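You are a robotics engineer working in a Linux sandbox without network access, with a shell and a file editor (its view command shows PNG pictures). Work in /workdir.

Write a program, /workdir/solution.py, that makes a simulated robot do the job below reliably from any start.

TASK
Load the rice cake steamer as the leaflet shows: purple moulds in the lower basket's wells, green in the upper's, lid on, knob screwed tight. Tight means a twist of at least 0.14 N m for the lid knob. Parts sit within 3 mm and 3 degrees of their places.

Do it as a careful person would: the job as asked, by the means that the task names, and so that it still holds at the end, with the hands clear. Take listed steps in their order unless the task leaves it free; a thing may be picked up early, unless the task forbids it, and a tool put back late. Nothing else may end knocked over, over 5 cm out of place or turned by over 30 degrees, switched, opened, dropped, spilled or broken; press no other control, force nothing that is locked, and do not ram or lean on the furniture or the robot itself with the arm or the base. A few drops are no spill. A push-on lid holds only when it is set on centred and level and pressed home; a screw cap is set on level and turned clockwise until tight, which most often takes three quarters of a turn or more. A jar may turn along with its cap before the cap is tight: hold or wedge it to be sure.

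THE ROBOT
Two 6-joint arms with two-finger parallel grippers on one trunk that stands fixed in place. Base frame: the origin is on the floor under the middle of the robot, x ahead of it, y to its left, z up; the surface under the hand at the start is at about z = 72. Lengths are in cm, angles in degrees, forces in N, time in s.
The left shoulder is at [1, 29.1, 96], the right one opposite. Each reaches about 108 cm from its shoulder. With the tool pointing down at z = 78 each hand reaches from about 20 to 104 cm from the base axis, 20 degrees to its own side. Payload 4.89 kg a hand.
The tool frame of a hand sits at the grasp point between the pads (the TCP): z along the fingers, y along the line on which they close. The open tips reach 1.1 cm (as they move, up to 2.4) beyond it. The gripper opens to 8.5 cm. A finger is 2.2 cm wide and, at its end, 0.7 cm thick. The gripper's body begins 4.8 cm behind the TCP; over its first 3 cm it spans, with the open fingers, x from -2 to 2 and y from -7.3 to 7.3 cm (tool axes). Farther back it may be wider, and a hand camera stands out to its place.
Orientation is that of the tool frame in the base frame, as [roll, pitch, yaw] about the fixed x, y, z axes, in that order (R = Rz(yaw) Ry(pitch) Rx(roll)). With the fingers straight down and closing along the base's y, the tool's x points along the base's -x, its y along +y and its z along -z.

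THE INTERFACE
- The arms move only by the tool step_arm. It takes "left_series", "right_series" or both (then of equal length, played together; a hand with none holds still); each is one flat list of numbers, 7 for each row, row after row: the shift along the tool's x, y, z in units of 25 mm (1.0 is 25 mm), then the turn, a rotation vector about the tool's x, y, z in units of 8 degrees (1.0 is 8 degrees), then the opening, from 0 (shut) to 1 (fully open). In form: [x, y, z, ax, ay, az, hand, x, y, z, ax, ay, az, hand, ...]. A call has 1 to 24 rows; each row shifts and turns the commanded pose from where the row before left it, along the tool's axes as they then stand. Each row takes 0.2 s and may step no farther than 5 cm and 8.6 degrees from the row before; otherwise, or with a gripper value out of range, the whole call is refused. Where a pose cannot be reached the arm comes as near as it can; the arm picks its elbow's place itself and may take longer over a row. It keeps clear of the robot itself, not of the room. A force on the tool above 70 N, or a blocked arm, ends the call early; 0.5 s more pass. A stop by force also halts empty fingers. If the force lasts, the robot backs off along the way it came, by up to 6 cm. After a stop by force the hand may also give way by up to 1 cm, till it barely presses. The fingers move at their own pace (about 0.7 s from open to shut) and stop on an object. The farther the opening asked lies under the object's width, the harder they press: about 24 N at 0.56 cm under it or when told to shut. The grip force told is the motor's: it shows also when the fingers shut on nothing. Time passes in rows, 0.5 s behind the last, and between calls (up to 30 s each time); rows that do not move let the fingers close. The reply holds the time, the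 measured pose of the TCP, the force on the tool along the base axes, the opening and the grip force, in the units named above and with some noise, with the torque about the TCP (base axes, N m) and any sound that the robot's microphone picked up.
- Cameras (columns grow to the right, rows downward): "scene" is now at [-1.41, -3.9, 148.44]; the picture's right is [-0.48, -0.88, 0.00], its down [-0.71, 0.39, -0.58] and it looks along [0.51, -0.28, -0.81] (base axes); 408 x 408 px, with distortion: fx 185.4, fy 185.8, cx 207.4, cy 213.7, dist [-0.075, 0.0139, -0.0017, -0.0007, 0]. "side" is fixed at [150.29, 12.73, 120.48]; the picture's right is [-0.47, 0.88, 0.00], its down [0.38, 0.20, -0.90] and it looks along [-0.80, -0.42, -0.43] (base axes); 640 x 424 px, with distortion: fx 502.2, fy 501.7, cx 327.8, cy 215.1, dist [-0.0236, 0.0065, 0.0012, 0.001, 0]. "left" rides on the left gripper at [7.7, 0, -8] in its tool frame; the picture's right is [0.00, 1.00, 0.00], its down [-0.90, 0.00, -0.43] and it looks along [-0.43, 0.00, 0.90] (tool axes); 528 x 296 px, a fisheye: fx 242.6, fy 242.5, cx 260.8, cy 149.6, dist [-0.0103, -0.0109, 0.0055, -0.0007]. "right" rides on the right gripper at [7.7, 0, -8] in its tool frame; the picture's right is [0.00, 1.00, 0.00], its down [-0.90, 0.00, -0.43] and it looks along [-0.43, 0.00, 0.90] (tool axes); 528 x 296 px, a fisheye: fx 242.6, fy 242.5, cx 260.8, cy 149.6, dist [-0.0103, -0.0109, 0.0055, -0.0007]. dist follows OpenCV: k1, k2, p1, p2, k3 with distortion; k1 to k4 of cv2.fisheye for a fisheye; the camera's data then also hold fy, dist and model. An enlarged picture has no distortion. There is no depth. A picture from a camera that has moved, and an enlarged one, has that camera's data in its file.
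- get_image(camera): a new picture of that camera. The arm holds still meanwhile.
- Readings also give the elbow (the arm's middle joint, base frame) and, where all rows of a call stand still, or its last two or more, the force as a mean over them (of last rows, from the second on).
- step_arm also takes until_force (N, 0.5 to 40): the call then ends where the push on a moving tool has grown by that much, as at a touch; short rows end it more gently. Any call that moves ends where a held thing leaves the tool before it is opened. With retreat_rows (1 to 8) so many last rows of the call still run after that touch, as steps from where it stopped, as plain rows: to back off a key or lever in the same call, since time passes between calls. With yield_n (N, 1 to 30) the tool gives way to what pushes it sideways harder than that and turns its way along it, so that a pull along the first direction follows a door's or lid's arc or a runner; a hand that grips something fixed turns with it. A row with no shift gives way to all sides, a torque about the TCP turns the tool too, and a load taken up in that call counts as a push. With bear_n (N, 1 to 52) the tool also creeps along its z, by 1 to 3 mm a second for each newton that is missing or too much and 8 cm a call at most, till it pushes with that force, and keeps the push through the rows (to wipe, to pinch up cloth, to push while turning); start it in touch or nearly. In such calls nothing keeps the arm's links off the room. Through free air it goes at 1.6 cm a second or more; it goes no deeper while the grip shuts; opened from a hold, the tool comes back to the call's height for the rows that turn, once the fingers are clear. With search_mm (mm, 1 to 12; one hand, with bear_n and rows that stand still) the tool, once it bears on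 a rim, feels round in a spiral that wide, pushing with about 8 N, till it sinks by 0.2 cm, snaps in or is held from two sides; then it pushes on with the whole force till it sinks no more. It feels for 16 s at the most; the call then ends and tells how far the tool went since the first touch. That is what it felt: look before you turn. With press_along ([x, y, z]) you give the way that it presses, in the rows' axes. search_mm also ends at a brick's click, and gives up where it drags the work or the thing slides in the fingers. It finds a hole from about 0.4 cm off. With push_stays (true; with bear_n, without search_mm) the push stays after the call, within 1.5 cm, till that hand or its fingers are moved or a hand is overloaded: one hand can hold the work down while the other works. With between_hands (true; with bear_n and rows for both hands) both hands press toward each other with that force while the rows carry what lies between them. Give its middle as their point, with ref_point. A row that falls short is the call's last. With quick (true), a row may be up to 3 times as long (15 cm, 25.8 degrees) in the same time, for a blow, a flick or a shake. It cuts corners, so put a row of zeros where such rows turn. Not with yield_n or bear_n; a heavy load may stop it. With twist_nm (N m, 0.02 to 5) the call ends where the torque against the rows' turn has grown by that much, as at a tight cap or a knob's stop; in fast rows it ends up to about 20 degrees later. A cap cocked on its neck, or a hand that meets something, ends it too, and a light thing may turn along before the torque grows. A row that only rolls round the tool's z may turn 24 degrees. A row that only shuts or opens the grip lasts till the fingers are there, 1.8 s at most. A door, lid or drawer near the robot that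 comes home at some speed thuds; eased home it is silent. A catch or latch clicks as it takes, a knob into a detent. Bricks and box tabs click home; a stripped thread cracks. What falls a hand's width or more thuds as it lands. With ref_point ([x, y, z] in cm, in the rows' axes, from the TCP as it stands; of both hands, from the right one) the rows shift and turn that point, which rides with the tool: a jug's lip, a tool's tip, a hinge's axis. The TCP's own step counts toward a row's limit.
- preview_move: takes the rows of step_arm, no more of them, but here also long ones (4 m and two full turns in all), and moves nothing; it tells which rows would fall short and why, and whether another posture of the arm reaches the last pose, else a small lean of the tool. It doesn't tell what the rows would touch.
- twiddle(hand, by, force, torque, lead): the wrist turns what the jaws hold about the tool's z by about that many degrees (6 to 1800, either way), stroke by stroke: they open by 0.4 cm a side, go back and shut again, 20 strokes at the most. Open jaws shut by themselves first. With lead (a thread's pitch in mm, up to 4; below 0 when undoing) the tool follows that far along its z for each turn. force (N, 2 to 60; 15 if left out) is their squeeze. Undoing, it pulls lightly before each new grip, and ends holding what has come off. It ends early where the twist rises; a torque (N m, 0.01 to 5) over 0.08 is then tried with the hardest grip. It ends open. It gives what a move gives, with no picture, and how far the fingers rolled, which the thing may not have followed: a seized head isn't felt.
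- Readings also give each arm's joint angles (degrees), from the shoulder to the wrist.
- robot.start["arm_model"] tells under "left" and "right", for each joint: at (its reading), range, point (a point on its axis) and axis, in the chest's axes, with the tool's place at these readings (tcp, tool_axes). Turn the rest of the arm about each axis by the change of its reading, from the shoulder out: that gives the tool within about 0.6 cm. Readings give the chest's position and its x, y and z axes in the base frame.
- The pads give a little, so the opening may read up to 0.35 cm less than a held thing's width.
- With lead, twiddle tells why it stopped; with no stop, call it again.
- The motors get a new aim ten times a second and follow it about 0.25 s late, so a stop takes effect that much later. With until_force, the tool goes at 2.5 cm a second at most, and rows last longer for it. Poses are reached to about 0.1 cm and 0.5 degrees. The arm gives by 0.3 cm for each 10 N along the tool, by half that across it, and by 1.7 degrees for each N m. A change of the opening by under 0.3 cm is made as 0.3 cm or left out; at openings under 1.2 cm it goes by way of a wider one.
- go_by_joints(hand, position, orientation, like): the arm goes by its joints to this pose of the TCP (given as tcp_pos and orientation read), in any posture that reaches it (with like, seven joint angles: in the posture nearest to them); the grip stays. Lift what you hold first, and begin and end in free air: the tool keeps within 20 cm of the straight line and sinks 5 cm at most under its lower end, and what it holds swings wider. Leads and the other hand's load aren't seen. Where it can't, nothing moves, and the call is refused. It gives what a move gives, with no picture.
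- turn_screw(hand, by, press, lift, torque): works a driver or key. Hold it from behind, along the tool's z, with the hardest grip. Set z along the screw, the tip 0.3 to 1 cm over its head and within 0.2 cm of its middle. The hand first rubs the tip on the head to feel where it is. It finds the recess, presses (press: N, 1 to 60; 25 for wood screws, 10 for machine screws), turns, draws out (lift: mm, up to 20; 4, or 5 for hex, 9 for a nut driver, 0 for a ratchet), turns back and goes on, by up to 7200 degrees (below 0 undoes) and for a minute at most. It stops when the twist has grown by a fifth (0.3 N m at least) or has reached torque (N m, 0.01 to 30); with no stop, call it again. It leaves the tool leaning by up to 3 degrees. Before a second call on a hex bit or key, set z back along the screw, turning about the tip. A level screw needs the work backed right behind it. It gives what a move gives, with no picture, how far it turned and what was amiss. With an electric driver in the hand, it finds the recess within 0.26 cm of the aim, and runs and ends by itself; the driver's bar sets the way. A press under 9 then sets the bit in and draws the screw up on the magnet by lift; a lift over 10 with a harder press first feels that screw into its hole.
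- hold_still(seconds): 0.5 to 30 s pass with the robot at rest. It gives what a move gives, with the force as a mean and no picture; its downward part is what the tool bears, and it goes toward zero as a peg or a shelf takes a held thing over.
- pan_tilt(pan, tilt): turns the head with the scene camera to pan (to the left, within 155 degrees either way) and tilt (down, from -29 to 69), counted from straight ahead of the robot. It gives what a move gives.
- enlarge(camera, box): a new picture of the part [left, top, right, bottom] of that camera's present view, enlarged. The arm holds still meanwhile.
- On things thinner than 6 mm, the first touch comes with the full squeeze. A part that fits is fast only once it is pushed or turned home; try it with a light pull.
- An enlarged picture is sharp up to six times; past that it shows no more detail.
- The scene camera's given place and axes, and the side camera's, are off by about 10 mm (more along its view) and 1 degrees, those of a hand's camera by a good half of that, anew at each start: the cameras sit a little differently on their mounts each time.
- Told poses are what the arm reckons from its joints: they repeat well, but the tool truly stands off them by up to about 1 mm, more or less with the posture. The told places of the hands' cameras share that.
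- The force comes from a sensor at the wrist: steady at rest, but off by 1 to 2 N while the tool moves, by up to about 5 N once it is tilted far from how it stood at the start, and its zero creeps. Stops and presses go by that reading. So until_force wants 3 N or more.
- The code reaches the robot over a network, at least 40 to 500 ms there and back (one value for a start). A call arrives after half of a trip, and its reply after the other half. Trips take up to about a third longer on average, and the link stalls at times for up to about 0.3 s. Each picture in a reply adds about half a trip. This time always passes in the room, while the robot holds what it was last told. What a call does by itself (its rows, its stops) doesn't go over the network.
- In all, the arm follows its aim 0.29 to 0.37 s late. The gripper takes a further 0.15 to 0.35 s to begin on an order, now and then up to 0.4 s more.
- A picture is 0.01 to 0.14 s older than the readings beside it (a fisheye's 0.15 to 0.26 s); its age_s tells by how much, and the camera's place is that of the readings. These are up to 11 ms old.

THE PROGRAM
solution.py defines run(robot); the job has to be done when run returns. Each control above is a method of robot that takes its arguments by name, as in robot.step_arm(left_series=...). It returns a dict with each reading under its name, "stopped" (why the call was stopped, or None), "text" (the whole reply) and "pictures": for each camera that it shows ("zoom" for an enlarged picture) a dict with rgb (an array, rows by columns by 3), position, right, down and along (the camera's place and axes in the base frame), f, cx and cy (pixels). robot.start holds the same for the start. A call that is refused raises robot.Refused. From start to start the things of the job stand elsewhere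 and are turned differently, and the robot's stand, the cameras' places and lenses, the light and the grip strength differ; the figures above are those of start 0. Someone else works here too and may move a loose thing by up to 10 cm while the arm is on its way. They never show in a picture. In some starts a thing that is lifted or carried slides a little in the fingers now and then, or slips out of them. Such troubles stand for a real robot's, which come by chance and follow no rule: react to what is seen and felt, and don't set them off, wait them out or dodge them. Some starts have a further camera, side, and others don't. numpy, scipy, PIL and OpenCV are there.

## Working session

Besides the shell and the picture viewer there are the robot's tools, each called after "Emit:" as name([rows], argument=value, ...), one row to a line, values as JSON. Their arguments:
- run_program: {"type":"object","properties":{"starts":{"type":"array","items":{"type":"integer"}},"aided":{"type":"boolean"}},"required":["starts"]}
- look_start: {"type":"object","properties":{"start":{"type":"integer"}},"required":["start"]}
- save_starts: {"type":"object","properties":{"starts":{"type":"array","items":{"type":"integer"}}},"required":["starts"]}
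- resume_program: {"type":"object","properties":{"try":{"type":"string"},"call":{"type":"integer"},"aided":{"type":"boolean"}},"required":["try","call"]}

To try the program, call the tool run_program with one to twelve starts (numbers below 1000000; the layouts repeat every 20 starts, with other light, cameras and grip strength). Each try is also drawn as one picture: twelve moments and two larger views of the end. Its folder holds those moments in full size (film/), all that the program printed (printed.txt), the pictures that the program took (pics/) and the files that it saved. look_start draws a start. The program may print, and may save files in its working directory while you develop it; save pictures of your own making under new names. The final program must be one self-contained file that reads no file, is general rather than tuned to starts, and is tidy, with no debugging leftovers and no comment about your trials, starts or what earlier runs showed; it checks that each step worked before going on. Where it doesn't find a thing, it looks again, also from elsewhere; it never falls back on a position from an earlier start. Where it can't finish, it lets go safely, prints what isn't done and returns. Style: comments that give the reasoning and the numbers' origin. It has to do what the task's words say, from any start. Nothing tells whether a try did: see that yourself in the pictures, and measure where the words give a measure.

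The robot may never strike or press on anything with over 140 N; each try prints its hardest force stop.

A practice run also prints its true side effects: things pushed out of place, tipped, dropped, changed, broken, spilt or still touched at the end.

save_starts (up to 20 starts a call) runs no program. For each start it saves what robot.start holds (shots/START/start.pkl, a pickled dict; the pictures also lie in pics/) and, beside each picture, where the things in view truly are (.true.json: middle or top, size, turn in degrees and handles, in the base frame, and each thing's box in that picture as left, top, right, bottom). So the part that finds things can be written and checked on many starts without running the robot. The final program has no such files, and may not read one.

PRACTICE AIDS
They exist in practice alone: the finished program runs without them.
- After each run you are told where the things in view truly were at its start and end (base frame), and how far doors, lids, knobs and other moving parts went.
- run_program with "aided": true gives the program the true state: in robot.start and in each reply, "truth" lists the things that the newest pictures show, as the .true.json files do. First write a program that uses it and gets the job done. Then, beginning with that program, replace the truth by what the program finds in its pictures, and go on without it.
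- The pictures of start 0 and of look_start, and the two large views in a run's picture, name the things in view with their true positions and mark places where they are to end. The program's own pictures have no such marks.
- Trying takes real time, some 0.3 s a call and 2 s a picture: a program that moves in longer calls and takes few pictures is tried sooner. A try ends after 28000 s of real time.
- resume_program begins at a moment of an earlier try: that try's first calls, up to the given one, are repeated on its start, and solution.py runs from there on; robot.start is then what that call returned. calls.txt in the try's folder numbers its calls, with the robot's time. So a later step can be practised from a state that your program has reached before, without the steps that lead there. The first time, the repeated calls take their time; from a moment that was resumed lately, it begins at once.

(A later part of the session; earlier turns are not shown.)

Emit:
run_program(starts=[710,711,712,713,714,715,716,717,718,719])

```text
start 710: the program ran to its end; ended at 640 s after 331 calls; force stops 0; side effects: none; picture: runs/063_start710/film.png
truly, at the start (base frame, cm): steamer pot middle [72.0, -32.7, 74.7], turned -180.0 degrees; steamer basket middle [99.5, -35.1, 74.4], turned 154.0 degrees; purple cake mould middle [86.6, -19.2, 73.4], turned 89.0 degrees; purple cake mould middle [93.1, -12.6, 73.4], turned 155.0 degrees; purple cake mould middle [80.9, -13.0, 73.4], turned 165.0 degrees; purple cake mould middle [50.5, -15.4, 73.4], turned 40.0 degrees; purple cake mould middle [67.7, -17.4, 73.4], turned 165.0 degrees; steamer basket middle [48.3, -33.4, 74.4], turned -147.0 degrees; green cake mould middle [29.5, -24.9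, 73.4], turned 88.0 degrees; green cake mould middle [42.0, -13.0, 73.4], turned 107.0 degrees; green cake mould middle [61.2, -15.6, 73.4], turned -155.0 degrees; green cake mould middle [32.4, -13.1, 73.4], turned 147.0 degrees; green cake mould middle [63.8, -9.4, 73.4], turned -3.0 degrees; steamer lid middle [107.2, -19.7, 73.9], turned -180.0 degrees; lid knob middle [30.8, -45.2, 73.4], turned -169.0 degrees; steamer leaflet middle [72.0, -53.8, 85.3], turned -180.0 degrees
truly, at the end (base frame, cm): steamer pot middle [72.0, -32.7, 74.7], turned 180.0 degrees; steamer basket middle [72.1, -32.7, 79.1], turned 180.0 degrees; purple cake mould middle [76.5, -34.2, 78.5], turned -22.0 degrees; purple cake mould middle [72.0, -37.3, 78.5], turned -175.0 degrees; purple cake mould middle [74.8, -28.9, 78.5], turned -125.0 degrees; purple cake mould middle [67.7, -34.1, 78.5], turned -91.0 degrees; purple cake mould middle [69.3, -28.9, 78.5], turned 154.0 degrees; steamer basket middle [72.1, -32.7, 83.2], turned 180.0 degrees; green cake mould middle [67.7, -34.1, 82.6], turned 148.0 degrees; green cake mould middle [74.8, -29.0, 82.6], turned 167.0 degrees; green cake mould middle [76.5, -34.1, 82.6], turned 105.0 degrees; green cake mould middle [69.4, -28.9, 82.6], turned 37.0 degrees; green cake mould middle [72.1, -37.2, 82.6], turned 7.0 degrees; steamer lid middle [72.0, -32.7, 86.8], turned -178.0 degrees; lid knob middle [72.0, -32.7, 89.1], turned 133.0 degrees; steamer leaflet middle [72.0, -53.8, 85.3], turned -180.0 degrees
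The knob is tight at 0.24 N m.
The steamer is loaded and closed.

start 711: the program ran to its end; ended at 736 s after 349 calls; force stops 0; side effects: none; picture: runs/063_start711/film.png
truly, at the start (base frame, cm): steamer pot middle [72.0, -32.7, 74.7], turned -180.0 degrees; steamer basket middle [95.9, -35.7, 74.4], turned 140.0 degrees; purple cake mould middle [66.2, -16.4, 73.4], turned 175.0 degrees; purple cake mould middle [72.2, -19.4, 73.4], turned -166.0 degrees; purple cake mould middle [72.1, -13.4, 73.4], turned 180.0 degrees; purple cake mould middle [79.0, -11.0, 73.4], turned 7.0 degrees; purple cake mould middle [85.5, -16.9, 73.4], turned -163.0 degrees; steamer basket middle [46.7, -35.4, 74.4], turned -151.0 degrees; green cake mould middle [56.5, -8.7, 73.4], turned 129.0 degrees; green cake mould middle [50.4, -18.7, 73.4], turned -94.0 degrees; green cake mould middle [28.8, -26.6, 73.4], turned -82.0 degrees; green cake mould middle [30.0, -15.3, 73.4], turned 127.0 degrees; green cake mould middle [43.9, -15.9, 73.4], turned -180.0 degrees; steamer lid middle [105.7, -19.2, 73.9], turned 170.0 degrees; lid knob middle [36.9, -12.4, 73.4], turned -153.0 degrees; steamer leaflet middle [72.0, -53.8, 85.3], turned -180.0 degrees
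truly, at the end (base frame, cm): steamer pot middle [72.1, -32.7, 74.7], turned 180.0 degrees; steamer basket middle [72.0, -32.6, 79.1], turned 180.0 degrees; purple cake mould middle [67.6, -34.0, 78.5], turned 45.0 degrees; purple cake mould middle [74.8, -28.9, 78.5], turned 163.0 degrees; purple cake mould middle [69.3, -28.9, 78.5], turned -132.0 degrees; purple cake mould middle [76.5, -34.1, 78.5], turned -113.0 degrees; purple cake mould middle [72.0, -37.3, 78.5], turned 167.0 degrees; steamer basket middle [72.0, -32.7, 83.2], turned 180.0 degrees; green cake mould middle [72.0, -37.3, 82.6], turned 99.0 degrees; green cake mould middle [76.5, -34.1, 82.6], turned 146.0 degrees; green cake mould middle [67.7, -34.1, 82.6], turned -62.0 degrees; green cake mould middle [69.4, -28.9, 82.6], turned 177.0 degrees; green cake mould middle [74.8, -28.9, 82.6], turned 70.0 degrees; steamer lid middle [72.1, -32.7, 86.8], turned 171.0 degrees; lid knob middle [72.1, -32.7, 89.1], turned 88.0 degrees; steamer leaflet middle [72.0, -53.8, 85.3], turned -180.0 degrees
Trying again: the fingers missed the purple mould.
The knob is tight at 0.23 N m.
The steamer is loaded and closed.

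start 712: the program ran to its end; ended at 681 s after 354 calls; force stops 0; side effects: none; picture: runs/063_start712/film.png
truly, at the start (base frame, cm): steamer pot middle [72.0, -32.7, 74.7], turned -180.0 degrees; steamer basket middle [95.2, -35.9, 74.4], turned 142.0 degrees; purple cake mould middle [84.5, -19.1, 73.4], turned 6.0 degrees; purple cake mould middle [91.9, -18.9, 73.4], turned -82.0 degrees; purple cake mould middle [64.8, -12.3, 73.4], turned -39.0 degrees; purple cake mould middle [74.4, -17.5, 73.4], turned -39.0 degrees; purple cake mould middle [89.0, -12.2, 73.4], turned -54.0 degrees; steamer basket middle [48.5, -35.9, 74.4], turned -142.0 degrees; green cake mould middle [41.0, -11.8, 73.4], turned 66.0 degrees; green cake mould middle [30.7, -16.5, 73.4], turned -32.0 degrees; green cake mould middle [51.6, -16.8, 73.4], turned -75.0 degrees; green cake mould middle [37.9, -18.5, 73.4], turned 178.0 degrees; green cake mould middle [51.4, -10.7, 73.4], turned -79.0 degrees; steamer lid middle [105.8, -19.3, 73.9], turned 173.0 degrees; lid knob middle [29.4, -28.4, 73.4], turned 52.0 degrees; steamer leaflet middle [70.5, -54.3, 85.3], turned -180.0 degrees
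truly, at the end (base frame, cm): steamer pot middle [72.1, -32.7, 74.7], turned 180.0 degrees; steamer basket middle [72.1, -32.7, 79.1], turned 180.0 degrees; purple cake mould middle [74.8, -29.0, 78.5], turned 66.0 degrees; purple cake mould middle [72.0, -37.3, 78.5], turned -102.0 degrees; purple cake mould middle [67.6, -34.1, 78.5], turned 10.0 degrees; purple cake mould middle [69.4, -29.0, 78.5], turned -109.0 degrees; purple cake mould middle [76.4, -34.0, 78.5], turned -174.0 degrees; steamer basket middle [72.1, -32.6, 83.2], turned 180.0 degrees; green cake mould middle [74.8, -29.0, 82.6], turned 125.0 degrees; green cake mould middle [67.7, -34.1, 82.6], turned -162.0 degrees; green cake mould middle [76.4, -34.2, 82.6], turned -176.0 degrees; green cake mould middle [69.4, -28.9, 82.6], turned -113.0 degrees; green cake mould middle [72.0, -37.4, 82.6], turned -69.0 degrees; steamer lid middle [72.1, -32.6, 86.8], turned 175.0 degrees; lid knob middle [72.1, -32.6, 89.1], turned -27.0 degrees; steamer leaflet middle [70.5, -54.3, 85.3], turned -180.0 degrees
Trying again: the fingers missed the basket.
The knob is tight at 0.22 N m.
The steamer is loaded and closed.

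start 713: the program ran to its end; ended at 666 s after 347 calls; force stops 0; side effects: none; picture: runs/063_start713/film.png
truly, at the start (base frame, cm): steamer pot middle [72.0, -32.7, 74.7], turned -180.0 degrees; steamer basket middle [95.2, -35.9, 74.4], turned 142.0 degrees; purple cake mould middle [73.5, -12.2, 73.4], turned -89.0 degrees; purple cake mould middle [84.3, -15.7, 73.4], turned 89.0 degrees; purple cake mould middle [53.8, -18.5, 73.4], turned -67.0 degrees; purple cake mould middle [70.7, -19.1, 73.4], turned -100.0 degrees; purple cake mould middle [36.1, -18.7, 73.4], turned 23.0 degrees; steamer basket middle [48.5, -35.9, 74.4], turned -142.0 degrees; green cake mould middle [44.4, -18.4, 73.4], turned 136.0 degrees; green cake mould middle [64.0, -17.6, 73.4], turned 177.0 degrees; green cake mould middle [57.3, -10.7, 73.4], turned -98.0 degrees; green cake mould middle [27.7, -20.7, 73.4], turned 86.0 degrees; green cake mould middle [46.9, -11.5, 73.4], turned -76.0 degrees; steamer lid middle [106.3, -19.2, 73.9], turned 174.0 degrees; lid knob middle [31.6, -40.0, 73.4], turned 102.0 degrees; steamer leaflet middle [72.0, -53.8, 85.3], turned -180.0 degrees
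truly, at the end (base frame, cm): steamer pot middle [72.0, -32.7, 74.7], turned 180.0 degrees; steamer basket middle [72.2, -32.7, 79.1], turned 180.0 degrees; purple cake mould middle [76.5, -34.0, 78.5], turned -9.0 degrees; purple cake mould middle [72.1, -37.2, 78.5], turned 137.0 degrees; purple cake mould middle [69.4, -28.9, 78.5], turned -8.0 degrees; purple cake mould middle [74.8, -28.9, 78.5], turned -150.0 degrees; purple cake mould middle [67.7, -34.0, 78.5], turned 44.0 degrees; steamer basket middle [72.0, -32.6, 83.2], turned 180.0 degrees; green cake mould middle [69.4, -28.8, 82.6], turned 26.0 degrees; green cake mould middle [72.1, -37.2, 82.6], turned -173.0 degrees; green cake mould middle [76.5, -34.0, 82.6], turned 161.0 degrees; green cake mould middle [67.7, -34.0, 82.6], turned 136.0 degrees; green cake mould middle [74.9, -28.9, 82.6], turned -17.0 degrees; steamer lid middle [72.0, -32.7, 86.8], turned 177.0 degrees; lid knob middle [72.0, -32.7, 89.1], turned 96.0 degrees; steamer leaflet middle [72.0, -53.8, 85.3], turned -180.0 degrees
Trying again: the fingers missed the purple mould.
The knob is tight at 0.23 N m.
The steamer is loaded and closed.

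start 714: the program ran to its end; ended at 652 s after 346 calls; force stops 0; side effects: none; picture: runs/063_start714/film.png
truly, at the start (base frame, cm): steamer pot middle [69.8, -34.0, 74.7], turned 180.0 degrees; steamer basket middle [95.2, -35.9, 74.4], turned 142.0 degrees; purple cake mould middle [64.6, -19.4, 73.4], turned 34.0 degrees; purple cake mould middle [77.5, -18.3, 73.4], turned 75.0 degrees; purple cake mould middle [44.7, -20.0, 73.4], turned 69.0 degrees; purple cake mould middle [55.2, -35.3, 73.4], turned 133.0 degrees; purple cake mould middle [90.3, -18.0, 73.4], turned 173.0 degrees; steamer basket middle [33.3, -40.7, 74.4], turned -70.0 degrees; green cake mould middle [51.4, -20.6, 73.4], turned -34.0 degrees; green cake mould middle [63.0, -12.8, 73.4], turned 161.0 degrees; green cake mould middle [36.2, -22.5, 73.4], turned -75.0 degrees; green cake mould middle [29.4, -21.4, 73.4], turned 102.0 degrees; green cake mould middle [36.8, -13.9, 73.4], turned -119.0 degrees; steamer lid middle [107.0, -19.1, 73.9], turned -179.0 degrees; lid knob middle [29.1, -15.6, 73.4], turned -95.0 degrees; steamer leaflet middle [72.0, -53.8, 85.3], turned -180.0 degrees
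truly, at the end (base frame, cm): steamer pot middle [69.8, -34.0, 74.7], turned 180.0 degrees; steamer basket middle [69.8, -34.0, 79.1], turned 180.0 degrees; purple cake mould middle [72.6, -30.2, 78.5], turned 90.0 degrees; purple cake mould middle [74.2, -35.3, 78.5], turned -45.0 degrees; purple cake mould middle [65.4, -35.3, 78.5], turned 110.0 degrees; purple cake mould middle [67.0, -30.1, 78.5], turned 93.0 degrees; purple cake mould middle [69.7, -38.6, 78.5], turned 142.0 degrees; steamer basket middle [69.8, -33.8, 83.2], turned 179.0 degrees; green cake mould middle [74.2, -35.4, 82.6], turned 25.0 degrees; green cake mould middle [69.8, -38.5, 82.6], turned 70.0 degrees; green cake mould middle [67.1, -30.1, 82.6], turned -164.0 degrees; green cake mould middle [65.4, -35.3, 82.6], turned 171.0 degrees; green cake mould middle [72.5, -30.1, 82.6], turned -60.0 degrees; steamer lid middle [69.8, -34.0, 86.8], turned -178.0 degrees; lid knob middle [69.8, -34.0, 89.1], turned 127.0 degrees; steamer leaflet middle [72.0, -53.8, 85.3], turned -180.0 degrees
Trying again: the fingers missed the purple mould.
The knob is tight at 0.23 N m.
The steamer is loaded and closed.

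start 715: the program ran to its end; ended at 603 s after 331 calls; force stops 0; side effects: none; picture: runs/063_start715/film.png
truly, at the start (base frame, cm): steamer pot middle [72.0, -27.7, 74.7], turned -180.0 degrees; steamer basket middle [95.2, -30.9, 74.4], turned 142.0 degrees; purple cake mould middle [81.9, -7.3, 73.4], turned -15.0 degrees; purple cake mould middle [91.8, -11.8, 73.4], turned -141.0 degrees; purple cake mould middle [77.6, -15.2, 73.4], turned 70.0 degrees; purple cake mould middle [51.7, -13.2, 73.4], turned -92.0 degrees; purple cake mould middle [66.8, -13.2, 73.4], turned 12.0 degrees; steamer basket middle [48.5, -30.9, 74.4], turned -142.0 degrees; green cake mould middle [58.6, -7.4, 73.4], turned -129.0 degrees; green cake mould middle [44.1, -6.7, 73.4], turned 174.0 degrees; green cake mould middle [34.9, -13.7, 73.4], turned -164.0 degrees; green cake mould middle [30.2, -24.7, 73.4], turned -70.0 degrees; green cake mould middle [74.1, -7.6, 73.4], turned 139.0 degrees; steamer lid middle [107.6, -15.2, 73.9], turned 176.0 degrees; lid knob middle [31.4, -36.5, 73.4], turned 157.0 degrees; steamer leaflet middle [72.8, -49.4, 85.3], turned -180.0 degrees
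truly, at the end (base frame, cm): steamer pot middle [72.0, -27.7, 74.7], turned 180.0 degrees; steamer basket middle [72.0, -27.5, 79.1], turned 180.0 degrees; purple cake mould middle [76.3, -29.0, 78.5], turned 45.0 degrees; purple cake mould middle [72.0, -32.2, 78.5], turned -161.0 degrees; purple cake mould middle [74.7, -23.8, 78.5], turned 59.0 degrees; purple cake mould middle [67.6, -29.1, 78.5], turned 138.0 degrees; purple cake mould middle [69.3, -23.8, 78.5], turned -88.0 degrees; steamer basket middle [72.0, -27.6, 83.2], turned 180.0 degrees; green cake mould middle [76.3, -29.0, 82.6], turned -49.0 degrees; green cake mould middle [74.7, -23.9, 82.6], turned 54.0 degrees; green cake mould middle [69.2, -23.8, 82.6], turned 86.0 degrees; green cake mould middle [67.6, -29.1, 82.6], turned -10.0 degrees; green cake mould middle [72.0, -32.2, 82.6], turned 158.0 degrees; steamer lid middle [72.0, -27.7, 86.8], turned 159.0 degrees; lid knob middle [72.0, -27.7, 89.1], turned 55.0 degrees; steamer leaflet middle [72.8, -49.4, 85.3], turned -180.0 degrees
The knob is tight at 0.24 N m.
The steamer is loaded and closed.

start 716: the program ran to its end; ended at 689 s after 331 calls; force stops 0; side effects: none; picture: runs/063_start716/film.png
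truly, at the start (base frame, cm): steamer pot middle [70.6, -32.5, 74.7], turned -177.0 degrees; steamer basket middle [97.2, -35.5, 74.4], turned 148.0 degrees; purple cake mould middle [66.5, -13.7, 73.4], turned 121.0 degrees; purple cake mould middle [93.6, -13.0, 73.4], turned 106.0 degrees; purple cake mould middle [59.4, -13.2, 73.4], turned 78.0 degrees; purple cake mould middle [80.8, -13.9, 73.4], turned 12.0 degrees; purple cake mould middle [41.5, -11.8, 73.4], turned -120.0 degrees; steamer basket middle [47.3, -32.8, 74.4], turned -5.0 degrees; green cake mould middle [32.7, -14.6, 73.4], turned -49.0 degrees; green cake mould middle [52.8, -17.7, 73.4], turned -33.0 degrees; green cake mould middle [30.1, -32.1, 73.4], turned 11.0 degrees; green cake mould middle [29.2, -22.6, 73.4], turned -155.0 degrees; green cake mould middle [50.2, -9.7, 73.4], turned 160.0 degrees; steamer lid middle [107.2, -19.7, 73.9], turned -180.0 degrees; lid knob middle [40.0, -48.4, 73.4], turned 83.0 degrees; steamer leaflet middle [72.0, -53.8, 85.3], turned -180.0 degrees
truly, at the end (base frame, cm): steamer pot middle [70.6, -32.5, 74.7], turned -178.0 degrees; steamer basket middle [70.7, -32.5, 79.1], turned -177.0 degrees; purple cake mould middle [73.1, -28.5, 78.5], turned -179.0 degrees; purple cake mould middle [70.8, -37.0, 78.5], turned 46.0 degrees; purple cake mould middle [67.7, -28.8, 78.5], turned 138.0 degrees; purple cake mould middle [75.1, -33.6, 78.5], turned -99.0 degrees; purple cake mould middle [66.3, -34.1, 78.5], turned 110.0 degrees; steamer basket middle [70.7, -32.4, 83.2], turned -177.0 degrees; green cake mould middle [73.2, -28.5, 82.6], turned -159.0 degrees; green cake mould middle [75.2, -33.7, 82.6], turned 26.0 degrees; green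 cake mould middle [66.3, -34.1, 82.6], turned 61.0 degrees; green cake mould middle [67.7, -28.8, 82.6], turned -95.0 degrees; green cake mould middle [70.9, -37.1, 82.6], turned 133.0 degrees; steamer lid middle [70.6, -32.5, 86.8], turned 176.0 degrees; lid knob middle [70.6, -32.5, 89.1], turned 1.0 degrees; steamer leaflet middle [72.0, -53.8, 85.3], turned -180.0 degrees
The knob is tight at 0.25 N m.
The steamer is loaded and closed.

start 717: the program ran to its end; ended at 700 s after 355 calls; force stops 0; side effects: none; picture: runs/063_start717/film.png
truly, at the start (base frame, cm): steamer pot middle [72.0, -32.7, 74.7], turned -180.0 degrees; steamer basket middle [96.8, -34.6, 74.4], turned 146.0 degrees; purple cake mould middle [81.6, -13.7, 73.4], turned -50.0 degrees; purple cake mould middle [92.2, -17.3, 73.4], turned 44.0 degrees; purple cake mould middle [91.9, -9.9, 73.4], turned -55.0 degrees; purple cake mould middle [42.1, -15.2, 73.4], turned 26.0 degrees; purple cake mould middle [34.5, -12.4, 73.4], turned -96.0 degrees; steamer basket middle [48.5, -35.9, 74.4], turned -142.0 degrees; green cake mould middle [29.2, -39.8, 73.4], turned -149.0 degrees; green cake mould middle [64.2, -16.3, 73.4], turned 73.0 degrees; green cake mould middle [71.2, -12.5, 73.4], turned 126.0 degrees; green cake mould middle [30.4, -19.3, 73.4], turned -47.0 degrees; green cake mould middle [49.1, -13.1, 73.4], turned -94.0 degrees; steamer lid middle [107.2, -19.7, 73.9], turned -180.0 degrees; lid knob middle [30.7, -32.6, 73.4], turned 143.0 degrees; steamer leaflet middle [72.0, -53.8, 85.3], turned -180.0 degrees
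truly, at the end (base frame, cm): steamer pot middle [72.0, -32.7, 74.7], turned 180.0 degrees; steamer basket middle [72.0, -32.6, 79.1], turned -180.0 degrees; purple cake mould middle [74.8, -28.9, 78.5], turned 20.0 degrees; purple cake mould middle [76.4, -34.1, 78.5], turned -71.0 degrees; purple cake mould middle [72.0, -37.3, 78.5], turned -85.0 degrees; purple cake mould middle [69.4, -28.9, 78.5], turned 86.0 degrees; purple cake mould middle [67.6, -34.1, 78.5], turned 134.0 degrees; steamer basket middle [72.0, -32.7, 83.2], turned -180.0 degrees; green cake mould middle [67.7, -34.1, 82.6], turned -129.0 degrees; green cake mould middle [76.5, -34.1, 82.6], turned 134.0 degrees; green cake mould middle [72.1, -37.2, 82.6], turned 96.0 degrees; green cake mould middle [69.3, -28.8, 82.6], turned 14.0 degrees; green cake mould middle [74.7, -28.8, 82.6], turned 155.0 degrees; steamer lid middle [72.0, -32.7, 86.8], turned -169.0 degrees; lid knob middle [72.0, -32.7, 89.1], turned -46.0 degrees; steamer leaflet middle [72.0, -53.8, 85.3], turned -180.0 degrees
Trying again: the lid slipped from the fingers.
Trying again: the knob slipped from the fingers.
The knob is tight at 0.25 N m.
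The steamer is loaded and closed.

start 718: the program ran to its end; ended at 707 s after 331 calls; force stops 0; side effects: none; picture: runs/063_start718/film.png
truly, at the start (base frame, cm): steamer pot middle [72.0, -27.7, 74.7], turned -180.0 degrees; steamer basket middle [96.5, -30.3, 74.4], turned 140.0 degrees; purple cake mould middle [75.2, -6.4, 73.4], turned -46.0 degrees; purple cake mould middle [91.9, -8.5, 73.4], turned -148.0 degrees; purple cake mould middle [84.6, -9.1, 73.4], turned -28.0 degrees; purple cake mould middle [77.5, -13.1, 73.4], turned 167.0 degrees; purple cake mould middle [62.6, -11.2, 73.4], turned -132.0 degrees; steamer basket middle [48.5, -30.9, 74.4], turned -142.0 degrees; green cake mould middle [46.8, -8.1, 73.4], turned -170.0 degrees; green cake mould middle [28.6, -17.1, 73.4], turned -108.0 degrees; green cake mould middle [29.4, -7.9, 73.4], turned -112.0 degrees; green cake mould middle [39.5, -8.8, 73.4], turned 122.0 degrees; green cake mould middle [55.3, -8.7, 73.4], turned -145.0 degrees; steamer lid middle [106.5, -13.6, 73.9], turned -180.0 degrees; lid knob middle [30.9, -26.5, 73.4], turned -159.0 degrees; steamer leaflet middle [72.0, -48.8, 85.3], turned -180.0 degrees
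truly, at the end (base frame, cm): steamer pot middle [72.0, -27.7, 74.7], turned 180.0 degrees; steamer basket middle [72.0, -27.6, 79.1], turned 180.0 degrees; purple cake mould middle [74.8, -23.9, 78.5], turned -156.0 degrees; purple cake mould middle [72.0, -32.3, 78.5], turned 172.0 degrees; purple cake mould middle [76.4, -29.1, 78.5], turned 32.0 degrees; purple cake mould middle [69.2, -23.9, 78.5], turned -173.0 degrees; purple cake mould middle [67.6, -29.1, 78.5], turned 98.0 degrees; steamer basket middle [72.1, -27.6, 83.2], turned -180.0 degrees; green cake mould middle [76.4, -29.1, 82.6], turned -89.0 degrees; green cake mould middle [67.7, -29.1, 82.6], turned 122.0 degrees; green cake mould middle [69.2, -23.9, 82.6], turned -52.0 degrees; green cake mould middle [74.8, -23.9, 82.6], turned 2.0 degrees; green cake mould middle [72.1, -32.2, 82.6], turned -135.0 degrees; steamer lid middle [72.1, -27.7, 86.8], turned 171.0 degrees; lid knob middle [72.1, -27.7, 89.1], turned 97.0 degrees; steamer leaflet middle [72.0, -48.8, 85.3], turned -180.0 degrees
The knob is tight at 0.23 N m.
The steamer is loaded and closed.

start 719: the program ran to its end; ended at 719 s after 329 calls; force stops 0; side effects: none; picture: runs/063_start719/film.png
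truly, at the start (base frame, cm): steamer pot middle [72.0, -32.7, 74.7], turned -180.0 degrees; steamer basket middle [95.2, -35.9, 74.4], turned 142.0 degrees; purple cake mould middle [80.9, -19.1, 73.4], turned 168.0 degrees; purple cake mould middle [91.7, -17.9, 73.4], turned 160.0 degrees; purple cake mould middle [71.2, -20.2, 73.4], turned -80.0 degrees; purple cake mould middle [87.5, -10.0, 73.4], turned 122.0 degrees; purple cake mould middle [77.6, -12.4, 73.4], turned -56.0 degrees; steamer basket middle [48.5, -35.9, 74.4], turned -142.0 degrees; green cake mould middle [49.6, -15.7, 73.4], turned 135.0 degrees; green cake mould middle [37.0, -9.1, 73.4], turned 124.0 degrees; green cake mould middle [29.0, -23.4, 73.4], turned 16.0 degrees; green cake mould middle [64.0, -15.2, 73.4], turned -91.0 degrees; green cake mould middle [39.5, -18.6, 73.4], turned -123.0 degrees; steamer lid middle [108.5, -20.0, 73.9], turned 175.0 degrees; lid knob middle [27.6, -30.1, 73.4], turned 153.0 degrees; steamer leaflet middle [72.0, -53.9, 85.3], turned -180.0 degrees
truly, at the end (base frame, cm): steamer pot middle [72.0, -32.7, 74.7], turned 180.0 degrees; steamer basket middle [72.1, -32.8, 79.1], turned 180.0 degrees; purple cake mould middle [74.8, -29.0, 78.5], turned 58.0 degrees; purple cake mould middle [72.1, -37.3, 78.5], turned 140.0 degrees; purple cake mould middle [67.6, -34.1, 78.5], turned -170.0 degrees; purple cake mould middle [76.4, -34.2, 78.5], turned 2.0 degrees; purple cake mould middle [69.3, -28.9, 78.5], turned 4.0 degrees; steamer basket middle [72.1, -32.8, 83.2], turned 180.0 degrees; green cake mould middle [76.4, -34.1, 82.6], turned 35.0 degrees; green cake mould middle [74.7, -28.9, 82.6], turned 4.0 degrees; green cake mould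 middle [67.6, -34.1, 82.6], turned 76.0 degrees; green cake mould middle [72.0, -37.3, 82.6], turned -81.0 degrees; green cake mould middle [69.3, -28.9, 82.6], turned -63.0 degrees; steamer lid middle [72.1, -32.7, 86.8], turned -179.0 degrees; lid knob middle [72.1, -32.7, 89.1], turned -111.0 degrees; steamer leaflet middle [72.0, -53.9, 85.3], turned -180.0 degrees
The knob is tight at 0.25 N m.
The steamer is loaded and closed.
```

```bash
cd /workdir; sed -n 235,330p src/e_handler.py; grep -n "def fetch_lid" -A75 src/f_job.py
```

```text
        if touch is None:
            touch = arm.feel(tool.raised(-beyond))
        self.check()
        return None if touch is None else arm.pose.p[2] - tool.p[2]

    def seats(self, seat, gap):
        """Lower the held part into a seat that it enters `gap` above home. True if it sits."""
        height = self.lower(seat * self.held.pose.inverse(), gap)
        # On a rim or a well's ring it would stop 0.5 cm higher or more.
        return height is not None and height < 0.3

    def resting_poses(self, spots):
        """Tool poses that bring the held part onto these spots, as upright as the hand can."""
        held, room = self.held, self.room
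        hand, loaded, solids = hand_balls(JAWS[held.kind].release), self.hand(), room.solids()
        axis = held.pose.R[:, 2]
        wanted = np.degrees(np.arctan2(-axis[0], -axis[2]))
        leans = dict.fromkeys(np.clip(wanted, -most, most) for most in (MOST_LEAN, 45, 35, 20))

        def resting(axes, spot):
            points = held.points @ axes.T
            tool = Pose(spot - np.r_[(axes @ held.middle)[:2], points[:, 2].min()], axes)
            # Fingers that reach past a tipped part come down first; it then drops a little.
            tips = tool(box_corners((-1.2, 1.2), (0,), (FINGERTIP,)))
            return tool.raised(max(room.table + 0.3 - tips[:, 2].min(), 0))

        for lean, spot in product(leans, spots):
            tools = [resting(hand_axes(yaw, lean), spot) for yaw in range(0, 360, 20)]
            for tool in sorted(tools, key=self.turning_cost):
                if all(room.room_for(tool.raised(dz), shape, solids) > 0.3
                       for dz, shape in ((0, hand), (4, hand), (0.6, loaded))):
                    yield tool
                    break

    def set_down(self, near, reach=(45, 85)):
        """Put the held part on a free spot of the table, at a distance from the arm's base."""
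        held, room = self.held, self.room
        wanted = 2.0 if held.kind in LARGE else 4.5     # a small part needs room for the fingers
        if held.kind == 'basket':       # it barely fits beside the stack, which may have shifted
            self.locate_stack()

        def cost(spot, margin):
            beyond = not reach[0] < span(spot - ARM_BASE) < reach[1]
            return span(spot - near) + 100 * (beyond + max(wanted - margin, 0))

        places = sorted(room.free_spots(RADIUS[held.kind]), key=lambda place: cost(*place))
        tools = self.resting_poses([spot for spot, _ in places[:240:8]])
        for _ in range(3):
            hover = self.travel_to_any(tool.raised(4.0) for tool in tools)
            if hover is None:
                break
            height = self.lower(hover.raised(-4.0), 1.0)
            if height is None or height < 1.5:          # more than any slide in the fingers
                self.lost.append(Part(held.kind, self.arm.pose * held.pose))
                return self.let_go(6.0)
            self.check(self.back_off(4.0))
        raise Trouble(f'there is no place to set the {held} down')

    def find_upright(self, kind):
        """A part that is ready to be picked up. One that has fallen is first stood on the table,
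        unless it is a basket or the lid that lies nearly level."""
        for _ in range(4):
            part = self.find(kind)
            if self.room.stands(part) or (kind in LARGE and part.pose.tilt < 5):
                return part
            self.pick(part)
            self.set_down(part.middle)
        raise Trouble(f'the {name(kind)} could not be stood up')

    def clear_hand(self):
        """After trouble: put down what is held, or open the fingers, and lift the hand."""
        if self.held:
            self.check(self.back_off(5.0))
            self.set_down(self.arm.aim.p)
        else:
            self.arm.grip(max(self.arm.width + 1.2, 2.0))
            self.back_off(8.0)
36:    def fetch_lid(self):
37-        """Bring a far lid nearer while the stack is still low enough to reach over."""
38-        lid = self.find('lid')
39-        if span(lid.pose.p - ARM_BASE) > EASY_REACH + 2:
40-            self.pick(lid)
41-            self.set_down(lid.pose.p, reach=(45, EASY_REACH))
42-
43-    def swing_in(self, hover):
44-        """Bring a lid from beyond the stack round to its side. If it fell off the far side of the
45-        rim, it would lean there with its stud out of the arm's reach."""
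46-        middle = (self.arm.aim * self.held.pose).p - self.top().pose.p
47-        angle = wrap(bearing(middle) - bearing(self.top().pose.p - ARM_BASE))
48-        if abs(angle) < SIDE and span(middle) > 2 * PAN_RADIUS:
49-            aside = hover.raised(2 * PAN_RADIUS + 1, heading(bearing(middle) - angle + SIDE))
50-            if self.room.room_for(aside, self.hand(), self.room.solids()) > 1.0:
51-                self.travel(aside)
52-
53-    def place_cover(self, kind):
54-        part = self.find_upright(kind)
55-        located = self.room.stands(part)    # else it has fallen onto the stack, and hides it
56-        if located:
57-            if self.dropped and self.room.stack[-1].kind in COLOURS:    # it may have hit a mould
58-                self.fill(self.room.stack[-1].kind)
59-            views = [self.locate_stack()]
60-            while len(self.top().sightings) < 3:    # the pot's axis is the mark for all the rest
61-                views.append(self.locate_stack(views))
62-        self.pick(part, self.cover_seat() if kind == 'basket' else None)
63-        for _ in range(3):      # it may slide in the fingers, or the stack may be moved meanwhile
64-            if kind == 'basket' and not located:    # the camera cannot see past the lid
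65-                self.locate_stack()
66-            seat = self.spin_for(self.cover_seat(), 4.0) if kind == 'lid' else self.cover_seat()
67-            hover = (seat * self.held.pose.inverse()).raised(NESTING + 2.5)
68-            if kind == 'lid':
69-                self.swing_in(hover)
70-            self.travel(hover)
71-            if self.measure_held() and self.seats(seat, NESTING):
72-                break
73-            self.check(self.back_off(3.0))
74-            located = False
75-        else:
76-            raise Trouble(f'the {part} does not sit')
77-        self.check(self.arm.straight(self.centred(self.arm.aim)))
78-        self.let_go(6.0)
79-        self.check_cover(Part(kind, self.centred(seat)))
80-
81-    def check_cover(self, cover):
82-        """Look at a basket or the lid that has been set down; if in doubt, from a second side."""
83-        self.lost.append(cover)         # until it has been seen in its place
84-        views = []
85-        for _ in range(2):
86-            views.append(self.look_at(cover.pose(HEIGHT[cover.kind] * UP), 20, earlier=views))
87-            pose = self.refit(views[-1], cover)
88-            # 0.4 cm are the seat's play and two looks' error. With its foot on the rim at one
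89-            # side, it would be tilted by 2.4 degrees or more.
90-            if pose and agree(pose, cover.pose, 0.4) and seen_tilt(views[-1], cover.kind, pose) < 2:
91-                self.room.stack.append(self.lost.pop())
92-                cover.pose = pose
93-                return self.sight_top(pose)
94-        raise Trouble(f'the {cover} is not in its place')
95-
96-    def add_cover(self, kind):
97-        """Set a basket or the lid on the stack."""
98-        if kind == 'basket' and self.top().kind == 'basket':
99-            self.persist(self.fetch_lid)
100-        self.persist(self.place_cover, kind)
101-
102-    def place_mould(self, colour, well):
103-        self.pick(self.find_upright(colour))
104-        basket, failed = self.top(), []
105-        for _ in range(4):
106-            seat = self.spin_for(Pose(basket.pose(well)), 6.0, failed)
107-            self.travel((seat * self.held.pose.inverse()).raised(HEIGHT['basket'] + 1.5))
108-            pose = self.refit(self.look(), basket)
109-            if pose is None or span(pose.p - basket.pose.p) > 1.0:
110-                self.locate_stack()
111-                continue
```

View /workdir/runs/063_start717/film.png

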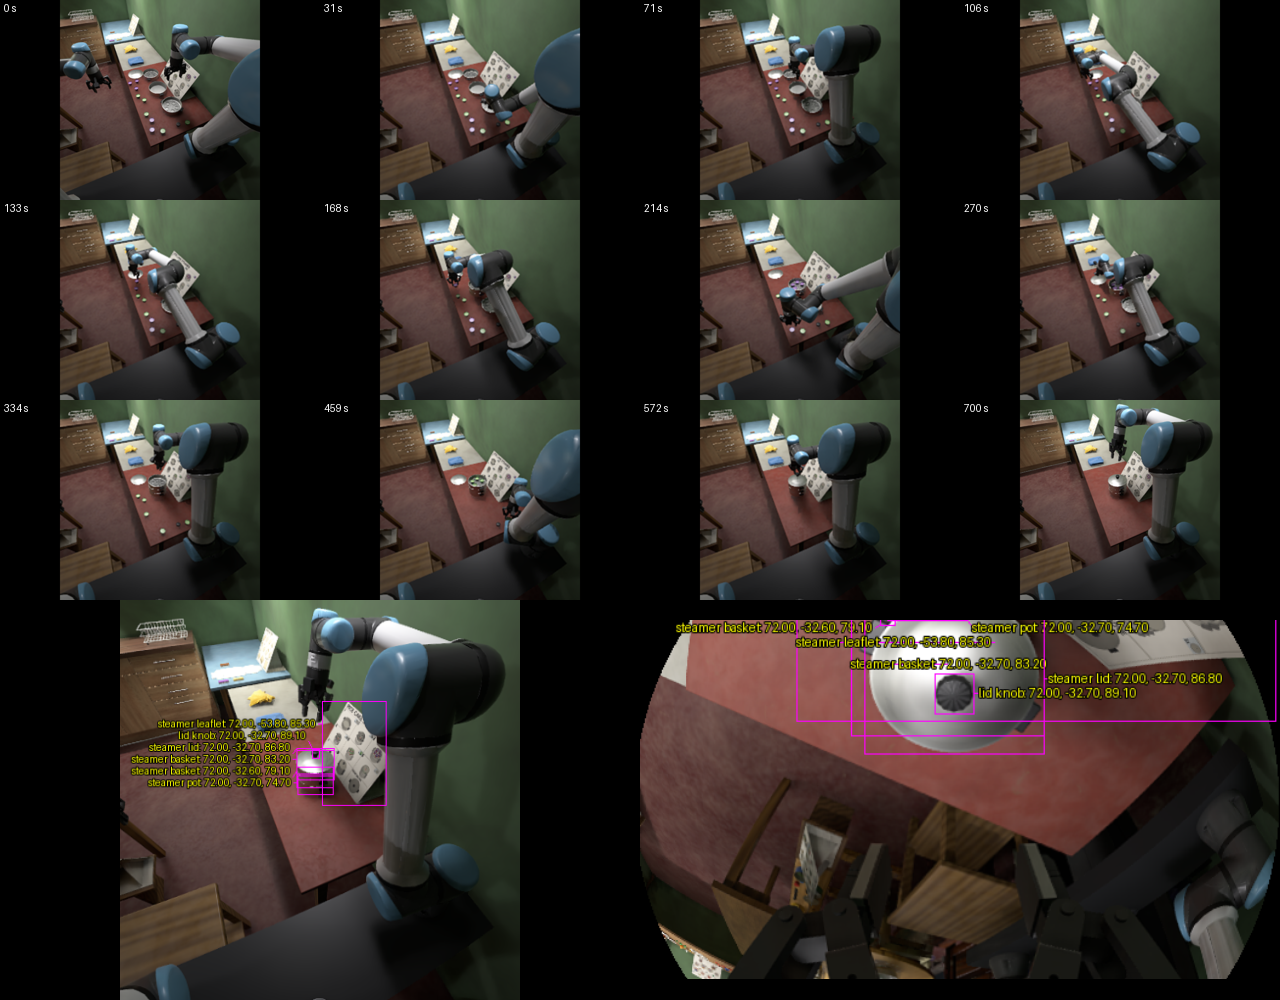

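```bash
cd /workdir; ls runs/062_start709; cat runs/062_start709/printed.txt; wc -l runs/062_start709/calls.txt; sed -n 110,200p runs/062_start709/calls.txt | cut -c1-170
```

```text
calls.txt
film
film.png
pics
printed.txt
solution.py
Trying again: there is no place to set the lid down.
The knob is tight at 0.23 N m.
The steamer is loaded and closed.
338 runs/062_start709/calls.txt
110 206.9 s step_arm
111 208.7 s step_arm
112 213.1 s step_arm
113 213.1 s enlarge
114 213.6 s enlarge
115 214.7 s step_arm
116 217.4 s step_arm
117 220.4 s step_arm
118 221.7 s step_arm
119 223.4 s step_arm
120 225.0 s step_arm
121 225.1 s enlarge
122 226.8 s step_arm
123 226.9 s enlarge
124 229.3 s step_arm
125 229.4 s enlarge
126 233.9 s step_arm
127 234.0 s enlarge
128 239.3 s step_arm
129 239.4 s enlarge
130 241.0 s step_arm
131 241.1 s enlarge
132 246.4 s step_arm
133 246.5 s enlarge
134 252.1 s step_arm
135 252.2 s enlarge
136 253.6 s step_arm
137 256.9 s step_arm
138 258.0 s step_arm
139 259.6 s step_arm
140 261.2 s step_arm
141 292.7 s step_arm
142 296.2 s step_arm
143 297.3 s step_arm
144 299.0 s step_arm
145 302.5 s step_arm
146 303.8 s step_arm
147 305.3 s step_arm
148 307.7 s step_arm
149 307.9 s enlarge
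150 309.5 s step_arm
151 309.6 s enlarge
152 313.1 s step_arm
153 313.3 s enlarge
154 316.0 s step_arm
155 316.2 s enlarge
156 318.9 s step_arm
157 319.0 s enlarge
158 321.5 s step_arm
159 321.6 s enlarge
160 324.6 s step_arm
161 324.7 s enlarge
162 327.2 s step_arm
163 330.1 s step_arm
164 331.2 s step_arm
165 332.5 s step_arm
166 334.0 s step_arm
167 337.3 s step_arm
168 337.4 s enlarge
169 339.0 s step_arm
170 340.5 s step_arm
171 343.8 s step_arm
172 344.9 s step_arm
173 346.2 s step_arm
174 347.7 s step_arm
175 349.3 s step_arm
176 349.5 s enlarge
177 353.1 s step_arm
178 353.3 s enlarge
179 354.7 s step_arm
180 357.4 s step_arm
181 358.4 s step_arm
182 359.8 s step_arm
183 361.2 s step_arm
184 364.3 s step_arm
185 364.4 s enlarge
186 364.9 s enlarge
187 366.1 s step_arm
188 368.8 s step_arm
189 371.7 s step_arm
190 372.7 s step_arm
191 374.4 s step_arm
192 377.4 s step_arm
193 377.5 s enlarge
194 378.9 s step_arm
195 381.8 s step_arm
196 382.9 s step_arm
197 384.2 s step_arm
198 385.7 s step_arm
199 389.9 s step_arm
200 390.0 s enlarge
```

```bash
cd /workdir; grep -n "def travel_to_any" -B2 -A50 src/d_scout.py src/c_arm.py src/e_handler.py | cut -d- -f3- | head -120; grep -n "def free_spots" -A28 src/*.py | cut -d- -f3-; cat src/z_debug.py | head -120
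```

```text
            raise Trouble(f'the arm stopped ({stopped})')

src/d_scout.py:52:    def travel_to_any(self, goals):
        """Go to the first of some poses that there is a free way to. Gives that pose, or None."""
        for goal in islice(goals, 12):
            way = self.room.route(self.arm.aim, goal, self.hand(), self.held and self.held.pose)
            if way:
                self.check(self.arm.move(way))
                return goal
        return None

    def travel(self, goal):
        if not self.travel_to_any([goal]):
            raise Trouble('there is no free way for the arm')

    def turning_cost(self, tool):
        """In half turns. The last joint has ends, so it may have to go the long way round."""
        now, then = posture(self.arm.aim), posture(tool)
        roll = abs(then.roll - now.roll) if now and then else 0.0
        return max(np.linalg.norm(turn_vector(tool.R @ self.arm.aim.R.T)), roll) / 180

    def look(self, points=None):
        """A picture: the widest, or one enlarged round some points."""
        box = WIDE
        if points is not None:
            q = (self.arm.pose * self.lens_pose).inverse()(points)
            # In the fisheye, the distance from the middle grows with the angle.
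            uv = q[:, :2] * (self.lens['f'] * np.arctan2(span(q), q[:, 2]) / span(q))[:, None]
            uv += (self.lens['cx'], self.lens['cy'])
            size = int(np.clip(np.ptp(uv, axis=0).max() + 30, 100, 296))
            corner = np.clip((uv.min(axis=0) + uv.max(axis=0) - size) / 2,
                             0, np.array(self.lens['rgb'].shape[1::-1]) - size)
            box = [int(v) for v in (*corner, *(corner + size))]
        picture = self.robot.enlarge(camera='right', box=box)['pictures']['zoom']
        if self.gains is None:
            self.gains = white_balance(picture['rgb'])
        return View(picture, self.arm.pose, self.arm.width, self.mount, self.gains)

    def point_camera(self, point, distance, slant=0.0, earlier=()):
        """Aim the camera at a point from a slant off plumb, and from where no earlier view was."""
        hand, solids = self.hand(), self.room.solids()
        # A held basket hangs to one side of the fingers, and the camera has to look past it.
        past = -1.4 * self.held.pose.p[1] if self.held else 0.0
        choices = []
        for yaw, lean in product(range(0, 360, 30), (0,) if self.held else LOOKING_LEANS):
            # A held part is kept upright.
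            axes = turn(yaw * UP) @ self.held.pose.R.T if self.held else hand_axes(yaw, lean)
            # The line of sight runs 15 degrees off the tool's axis, well before the fingers.
            for aside in (0, 7, -7):
                sight = axes @ (-0.27 * distance, past + aside, distance)
                tool = Pose(point - sight - axes @ CAMERA_PLACE, axes)
                cost = self.turning_cost(tool) + abs(aside) / 5 + abs(lean) / 40
                cost += abs(angle_between(sight, -UP) - max(slant, 15)) / 12
src/c_arm.py:294:    def free_spots(self, radius):
        """Places on the table for a disc of this radius, each with the margin left round it."""
        low, high = self.ground.min(axis=0), self.ground.max(axis=0)
        solids, to_leaflet = self.solids(), self.leaflet.inverse()
        for x, y in product(np.arange(low[0], high[0], 1.0), np.arange(low[1], high[1], 1.0)):
            spot = np.array([x, y, self.table])
            aside, before, _ = to_leaflet(spot)
            free = min((span(solids[:, :2] - spot[:2]) - solids[:, 3]).min(),
                       np.hypot(max(abs(aside) - LEAFLET_WIDTH / 2, 0), max(before, 0)))
            inside = cv2.pointPolygonTest(self.ground, (x, y), True)
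            if free > radius + 0.5 and inside > 0.6 * radius:
                yield spot, free - radius

    def room_for(self, tool, hand, solids):
        """The clearance of the whole arm with a hand of these balls; -1 if it is out of reach."""
        joints = posture(tool)
        if joints is None:
            return -1.0
        shape = np.column_stack([tool(hand[:, :3]), hand[:, 3]])
        to_shoulder = np.linalg.norm(shape[:, :3] - joints.shoulder, axis=1) - shape[:, 3]
        return min(self.clearance(np.vstack([shape, link_balls(joints)]), solids),
                   to_shoulder.min() - SHOULDER_RADIUS)

    def route(self, start, goal, hand, load=None):
        """Poses of a free way from start to goal, or None. With a load (a pose in the tool frame),
        the way keeps it level and low, so that it has not far to fall."""
        solids, step = self.solids(), 3.0 if load else 3.5
        axis = load.R[:, 2] if load and (start * load).tilt < 10 else UP
        ends = [(end.p, self.room_for(end, hand, solids) - 0.15) for end in (start, goal)]


# ==== development only ====
import pickle, traceback, sys, os
np.set_printoptions(precision=2, suppress=True, linewidth=170)
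DROP = {}   #DROP
if DROP: TRIES = 10
_KIND = {'steamer pot': 'pot', 'steamer basket': 'basket', 'steamer lid': 'lid', 'lid knob': 'knob', 'purple cake mould': 'purple', 'green cake mould': 'green'}
_MOVES = []
_LOG, _NOTES, _S = [], [], {'truth': None, 'n': 0, 't': 0, 'drops': 0}
def _note(*a): _NOTES.append(f"[{_S['n']} t{_S['t']:.0f}] " + ' '.join(str(x) for x in a))
class _Spy:
    def __init__(s, robot): s._r = robot; s.start = robot.start; s.Refused = robot.Refused
    def __getattr__(s, name):
        f = getattr(s._r, name)
        def g(**k):
            r = f(**k); _S['n'] += 1; _S['t'] = r.get('t', _S['t'])
            if name == 'enlarge': _S['truth'] = r.get('truth'); _S['pic'] = r['pictures']['zoom']
            if name == 'step_arm': _MOVES.append(f"[{_S['n']} t{_S['t']:.1f}] {len(k.get('right_series', ())) // 7} {({a: b for a, b in k.items() if 'series' not in a})} dz {2.5 * sum(k.get('right_series', [0] * 7)[2::7]):.2f} {r['right_tcp_pos']} F {r['right_force']} T {r['right_torque']} w {r['right_gripper_width']} | " + ' / '.join(l for l in r['text'].split('\n') if not l.startswith(('left_', 'right_', 't:', 'chest', 'head', 'truth')))[:300])
            extra = [l for l in r['text'].split('\n') if ('sound' in l.lower() or 'hear' in l.lower())]
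            if r.get('stopped') and 'as much as was asked' not in r['stopped'] or extra: _note('STOP', (r.get('stopped') or '')[:80], extra, r.get('right_tcp_pos'), r.get('right_gripper_width'))
            return r
        return g
def _err(kind, pose):
    T = [t for t in _S['truth'] or [] if _KIND.get(t['name']) == kind]
    if not T: return ''
    c = pose(HEIGHT[kind] / 2 * UP); t = min(T, key=lambda t: np.linalg.norm(t['centre'] - c))
    return f"err {c - t['centre']} tilt {pose.tilt:.1f}/{t['tilt']}" + (f" yaw {wrap(pose.yaw - t['yaw']):.1f}" if kind in PANS else '')
def _wrap(name, after):
    f = getattr(Job, name)
    def g(self, *a, **k):
        r = f(self, *a, **k); after(self, r, *a); return r
    setattr(Job, name, g)
def _look(self, v, *a):
    st = [f.name for f in traceback.extract_stack() if f.name not in ('g', '_look', 'look_at')]
    _LOG.append(dict(n=_S['n'], pic={k: x for k, x in _S['pic'].items() if k != 'rgb'}, p=v.tool.p, R=v.tool.R, w=self.arm.width, truth=_S['truth'], tag='/'.join(st[-2:]),
        mount=self.mount and (self.mount.p, self.mount.R), table=self.room.table, held=self.held and (self.held.kind, self.held.pose.p, self.held.pose.R), leaflet=self.room.leaflet and (self.room.leaflet.p, self.room.leaflet.R), ground=self.room.ground,
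        parts=[(q.kind, q.pose.p, q.pose.R, q in self.room.stack) for q in self.room.loose + self.room.stack]))
_wrap('look', _look)
_wrap('refit', lambda s, r, v, p, *a: (p.kind in LARGE or not r) and _note('refit', p.kind, r and _err(p.kind, r)))
_wrap('measure_held', lambda s, r: _note('held', s.held.kind, r, s.held.pose.p, round(180 - s.held.pose.tilt, 1), _err(s.held.kind, s.arm.pose * s.held.pose)))
_wrap('pick', lambda s, r, p, *a: _note('picked', p.kind, p.pose.p, _err(p.kind, p.pose), s.held.pose.p, round(180 - s.held.pose.tilt, 1), s.arm.width))
_wrap('lower', lambda s, r, tool, *a: _note('lowered', r and round(r, 2), s.arm.pose.p - tool.p, s.arm.read('force')))
_wrap('track_down', lambda s, r, l: _note('tracked', l.kind, l.middle, '->', [(p.middle, _err(p.kind, p.pose)) for p in s.room.loose[-1:] if p.kind == l.kind], len(s.room.loose)))
_wrap('screw_down', lambda s, r: _note('screwed', r, s.arm.pose.p - s.stud(), s.arm.read('torque')))
_wrap('survey', lambda s, r: _note('survey', s.mount.p, turn_vector(s.mount.R), round(s.room.table, 2), ''.join(sorted(p.kind[0] for p in s.room.loose)), s.room.leaflet.p))
_travel = Job.travel
def _dropping_travel(self, goal):
    rng = _S['rng']
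    st = [f.name for f in traceback.extract_stack()]
    key = self.held and self.held.kind
    if self.held and 'set_down' not in st and not self.lost and _S.get(key, 0) < DROP.get(key, 0) and ('swing_in' not in st or rng.random() < 0.3):
        _S[key] = _S.get(key, 0) + 1
        way = self.room.route(self.arm.aim, goal, self.hand(), self.held.pose); k = rng.integers(max(len(way) - DROP.get('late', 99), 1), len(way) + 1); arm = self.arm
        tip = rng.choice(DROP.get('tip', [0])) if self.held.kind not in LARGE else 0
        arm.play(way[:max(k - 2, 0)]) if k > 2 else None
        if tip:
            arm.play(way[max(k - 2, 0):k]); g = arm.aim * Pose(R=turn([0, tip, 0])); g = g.raised(2.0)
            if self.room.room_for(g, self.hand(), self.room.solids()) > 1: arm.straight(g)
            arm.grip(self.held_width + 1.5)
        else:
            arm.opening = self.held_width + 2.0; arm.play(way[max(k - 2, 0):k + 1])
        arm.move([arm.aim] * 3); _note('DROPPED', self.held.kind, k, len(way), tip, (arm.pose * self.held.pose).p); self.back_off(5); arm.grip(0); self.check()
    return _travel(self, goal)
Job.travel = _dropping_travel
def _after_pick(s, r, p, *a):
    if DROP.get('misplace') and p.kind == 'basket' and a and a[0] is not None and not _S.get('mis'):
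        _S['mis'] = 1; e = DROP['misplace'] * heading(_S['rng'].uniform(0, 360)); _note('MISPLACED', e); s.sight_top(s.top().pose.raised(1, e))
_wrap('pick', _after_pick)
_lower = Job.lower
def _dropping_lower(self, tool, *a):
    if DROP.get('onstud') and self.held.kind == 'knob' and not _S.get('onstud') and span(tool.p - self.stud()) < 3:
        _S['onstud'] = 1; self.arm.straight(tool.raised(_S['rng'].uniform(0.3, 1.5))); self.arm.grip(4.6); _note('DROPPED on stud'); self.back_off(5); self.arm.grip(0); self.check()
    return _lower(self, tool, *a)
Job.lower = _dropping_lower
if DROP.get('nofetch'): Job.fetch_lid = lambda s: None
_wrap('draw_nearer', lambda s, r, p: _note('drawn', p.pose.p, s.arm.pose.p))
_choose = Job.choose_grip
def _choose_grip(self, part, seat=None):
    if DROP.get('far') and part.kind == 'lid' and seat is None and span(part.pose.p - ARM_BASE) > DROP['far']: return None
    return _choose(self, part, seat)
Job.choose_grip = _choose_grip
_print = print
def print(*a): _note('PRINT', *a); _print(*a) if not DROP or not str(a[0]).startswith('Trying') else None
_run = run
def run(robot):
    _S['rng'] = np.random.default_rng(int(abs(sum(robot.start['right_tcp_pos']) * 100)) + DROP.get('seed', 0))
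    try: _run(_Spy(robot))
    except Exception: _note(traceback.format_exc()); _print(traceback.format_exc()[-600:])
    finally:
        pickle.dump(_LOG, open('log.pkl', 'wb')); open('notes.txt', 'w').write('\n'.join(_NOTES) + '\n'); open('moves.txt', 'w').write('\n'.join(_MOVES) + '\n')
```

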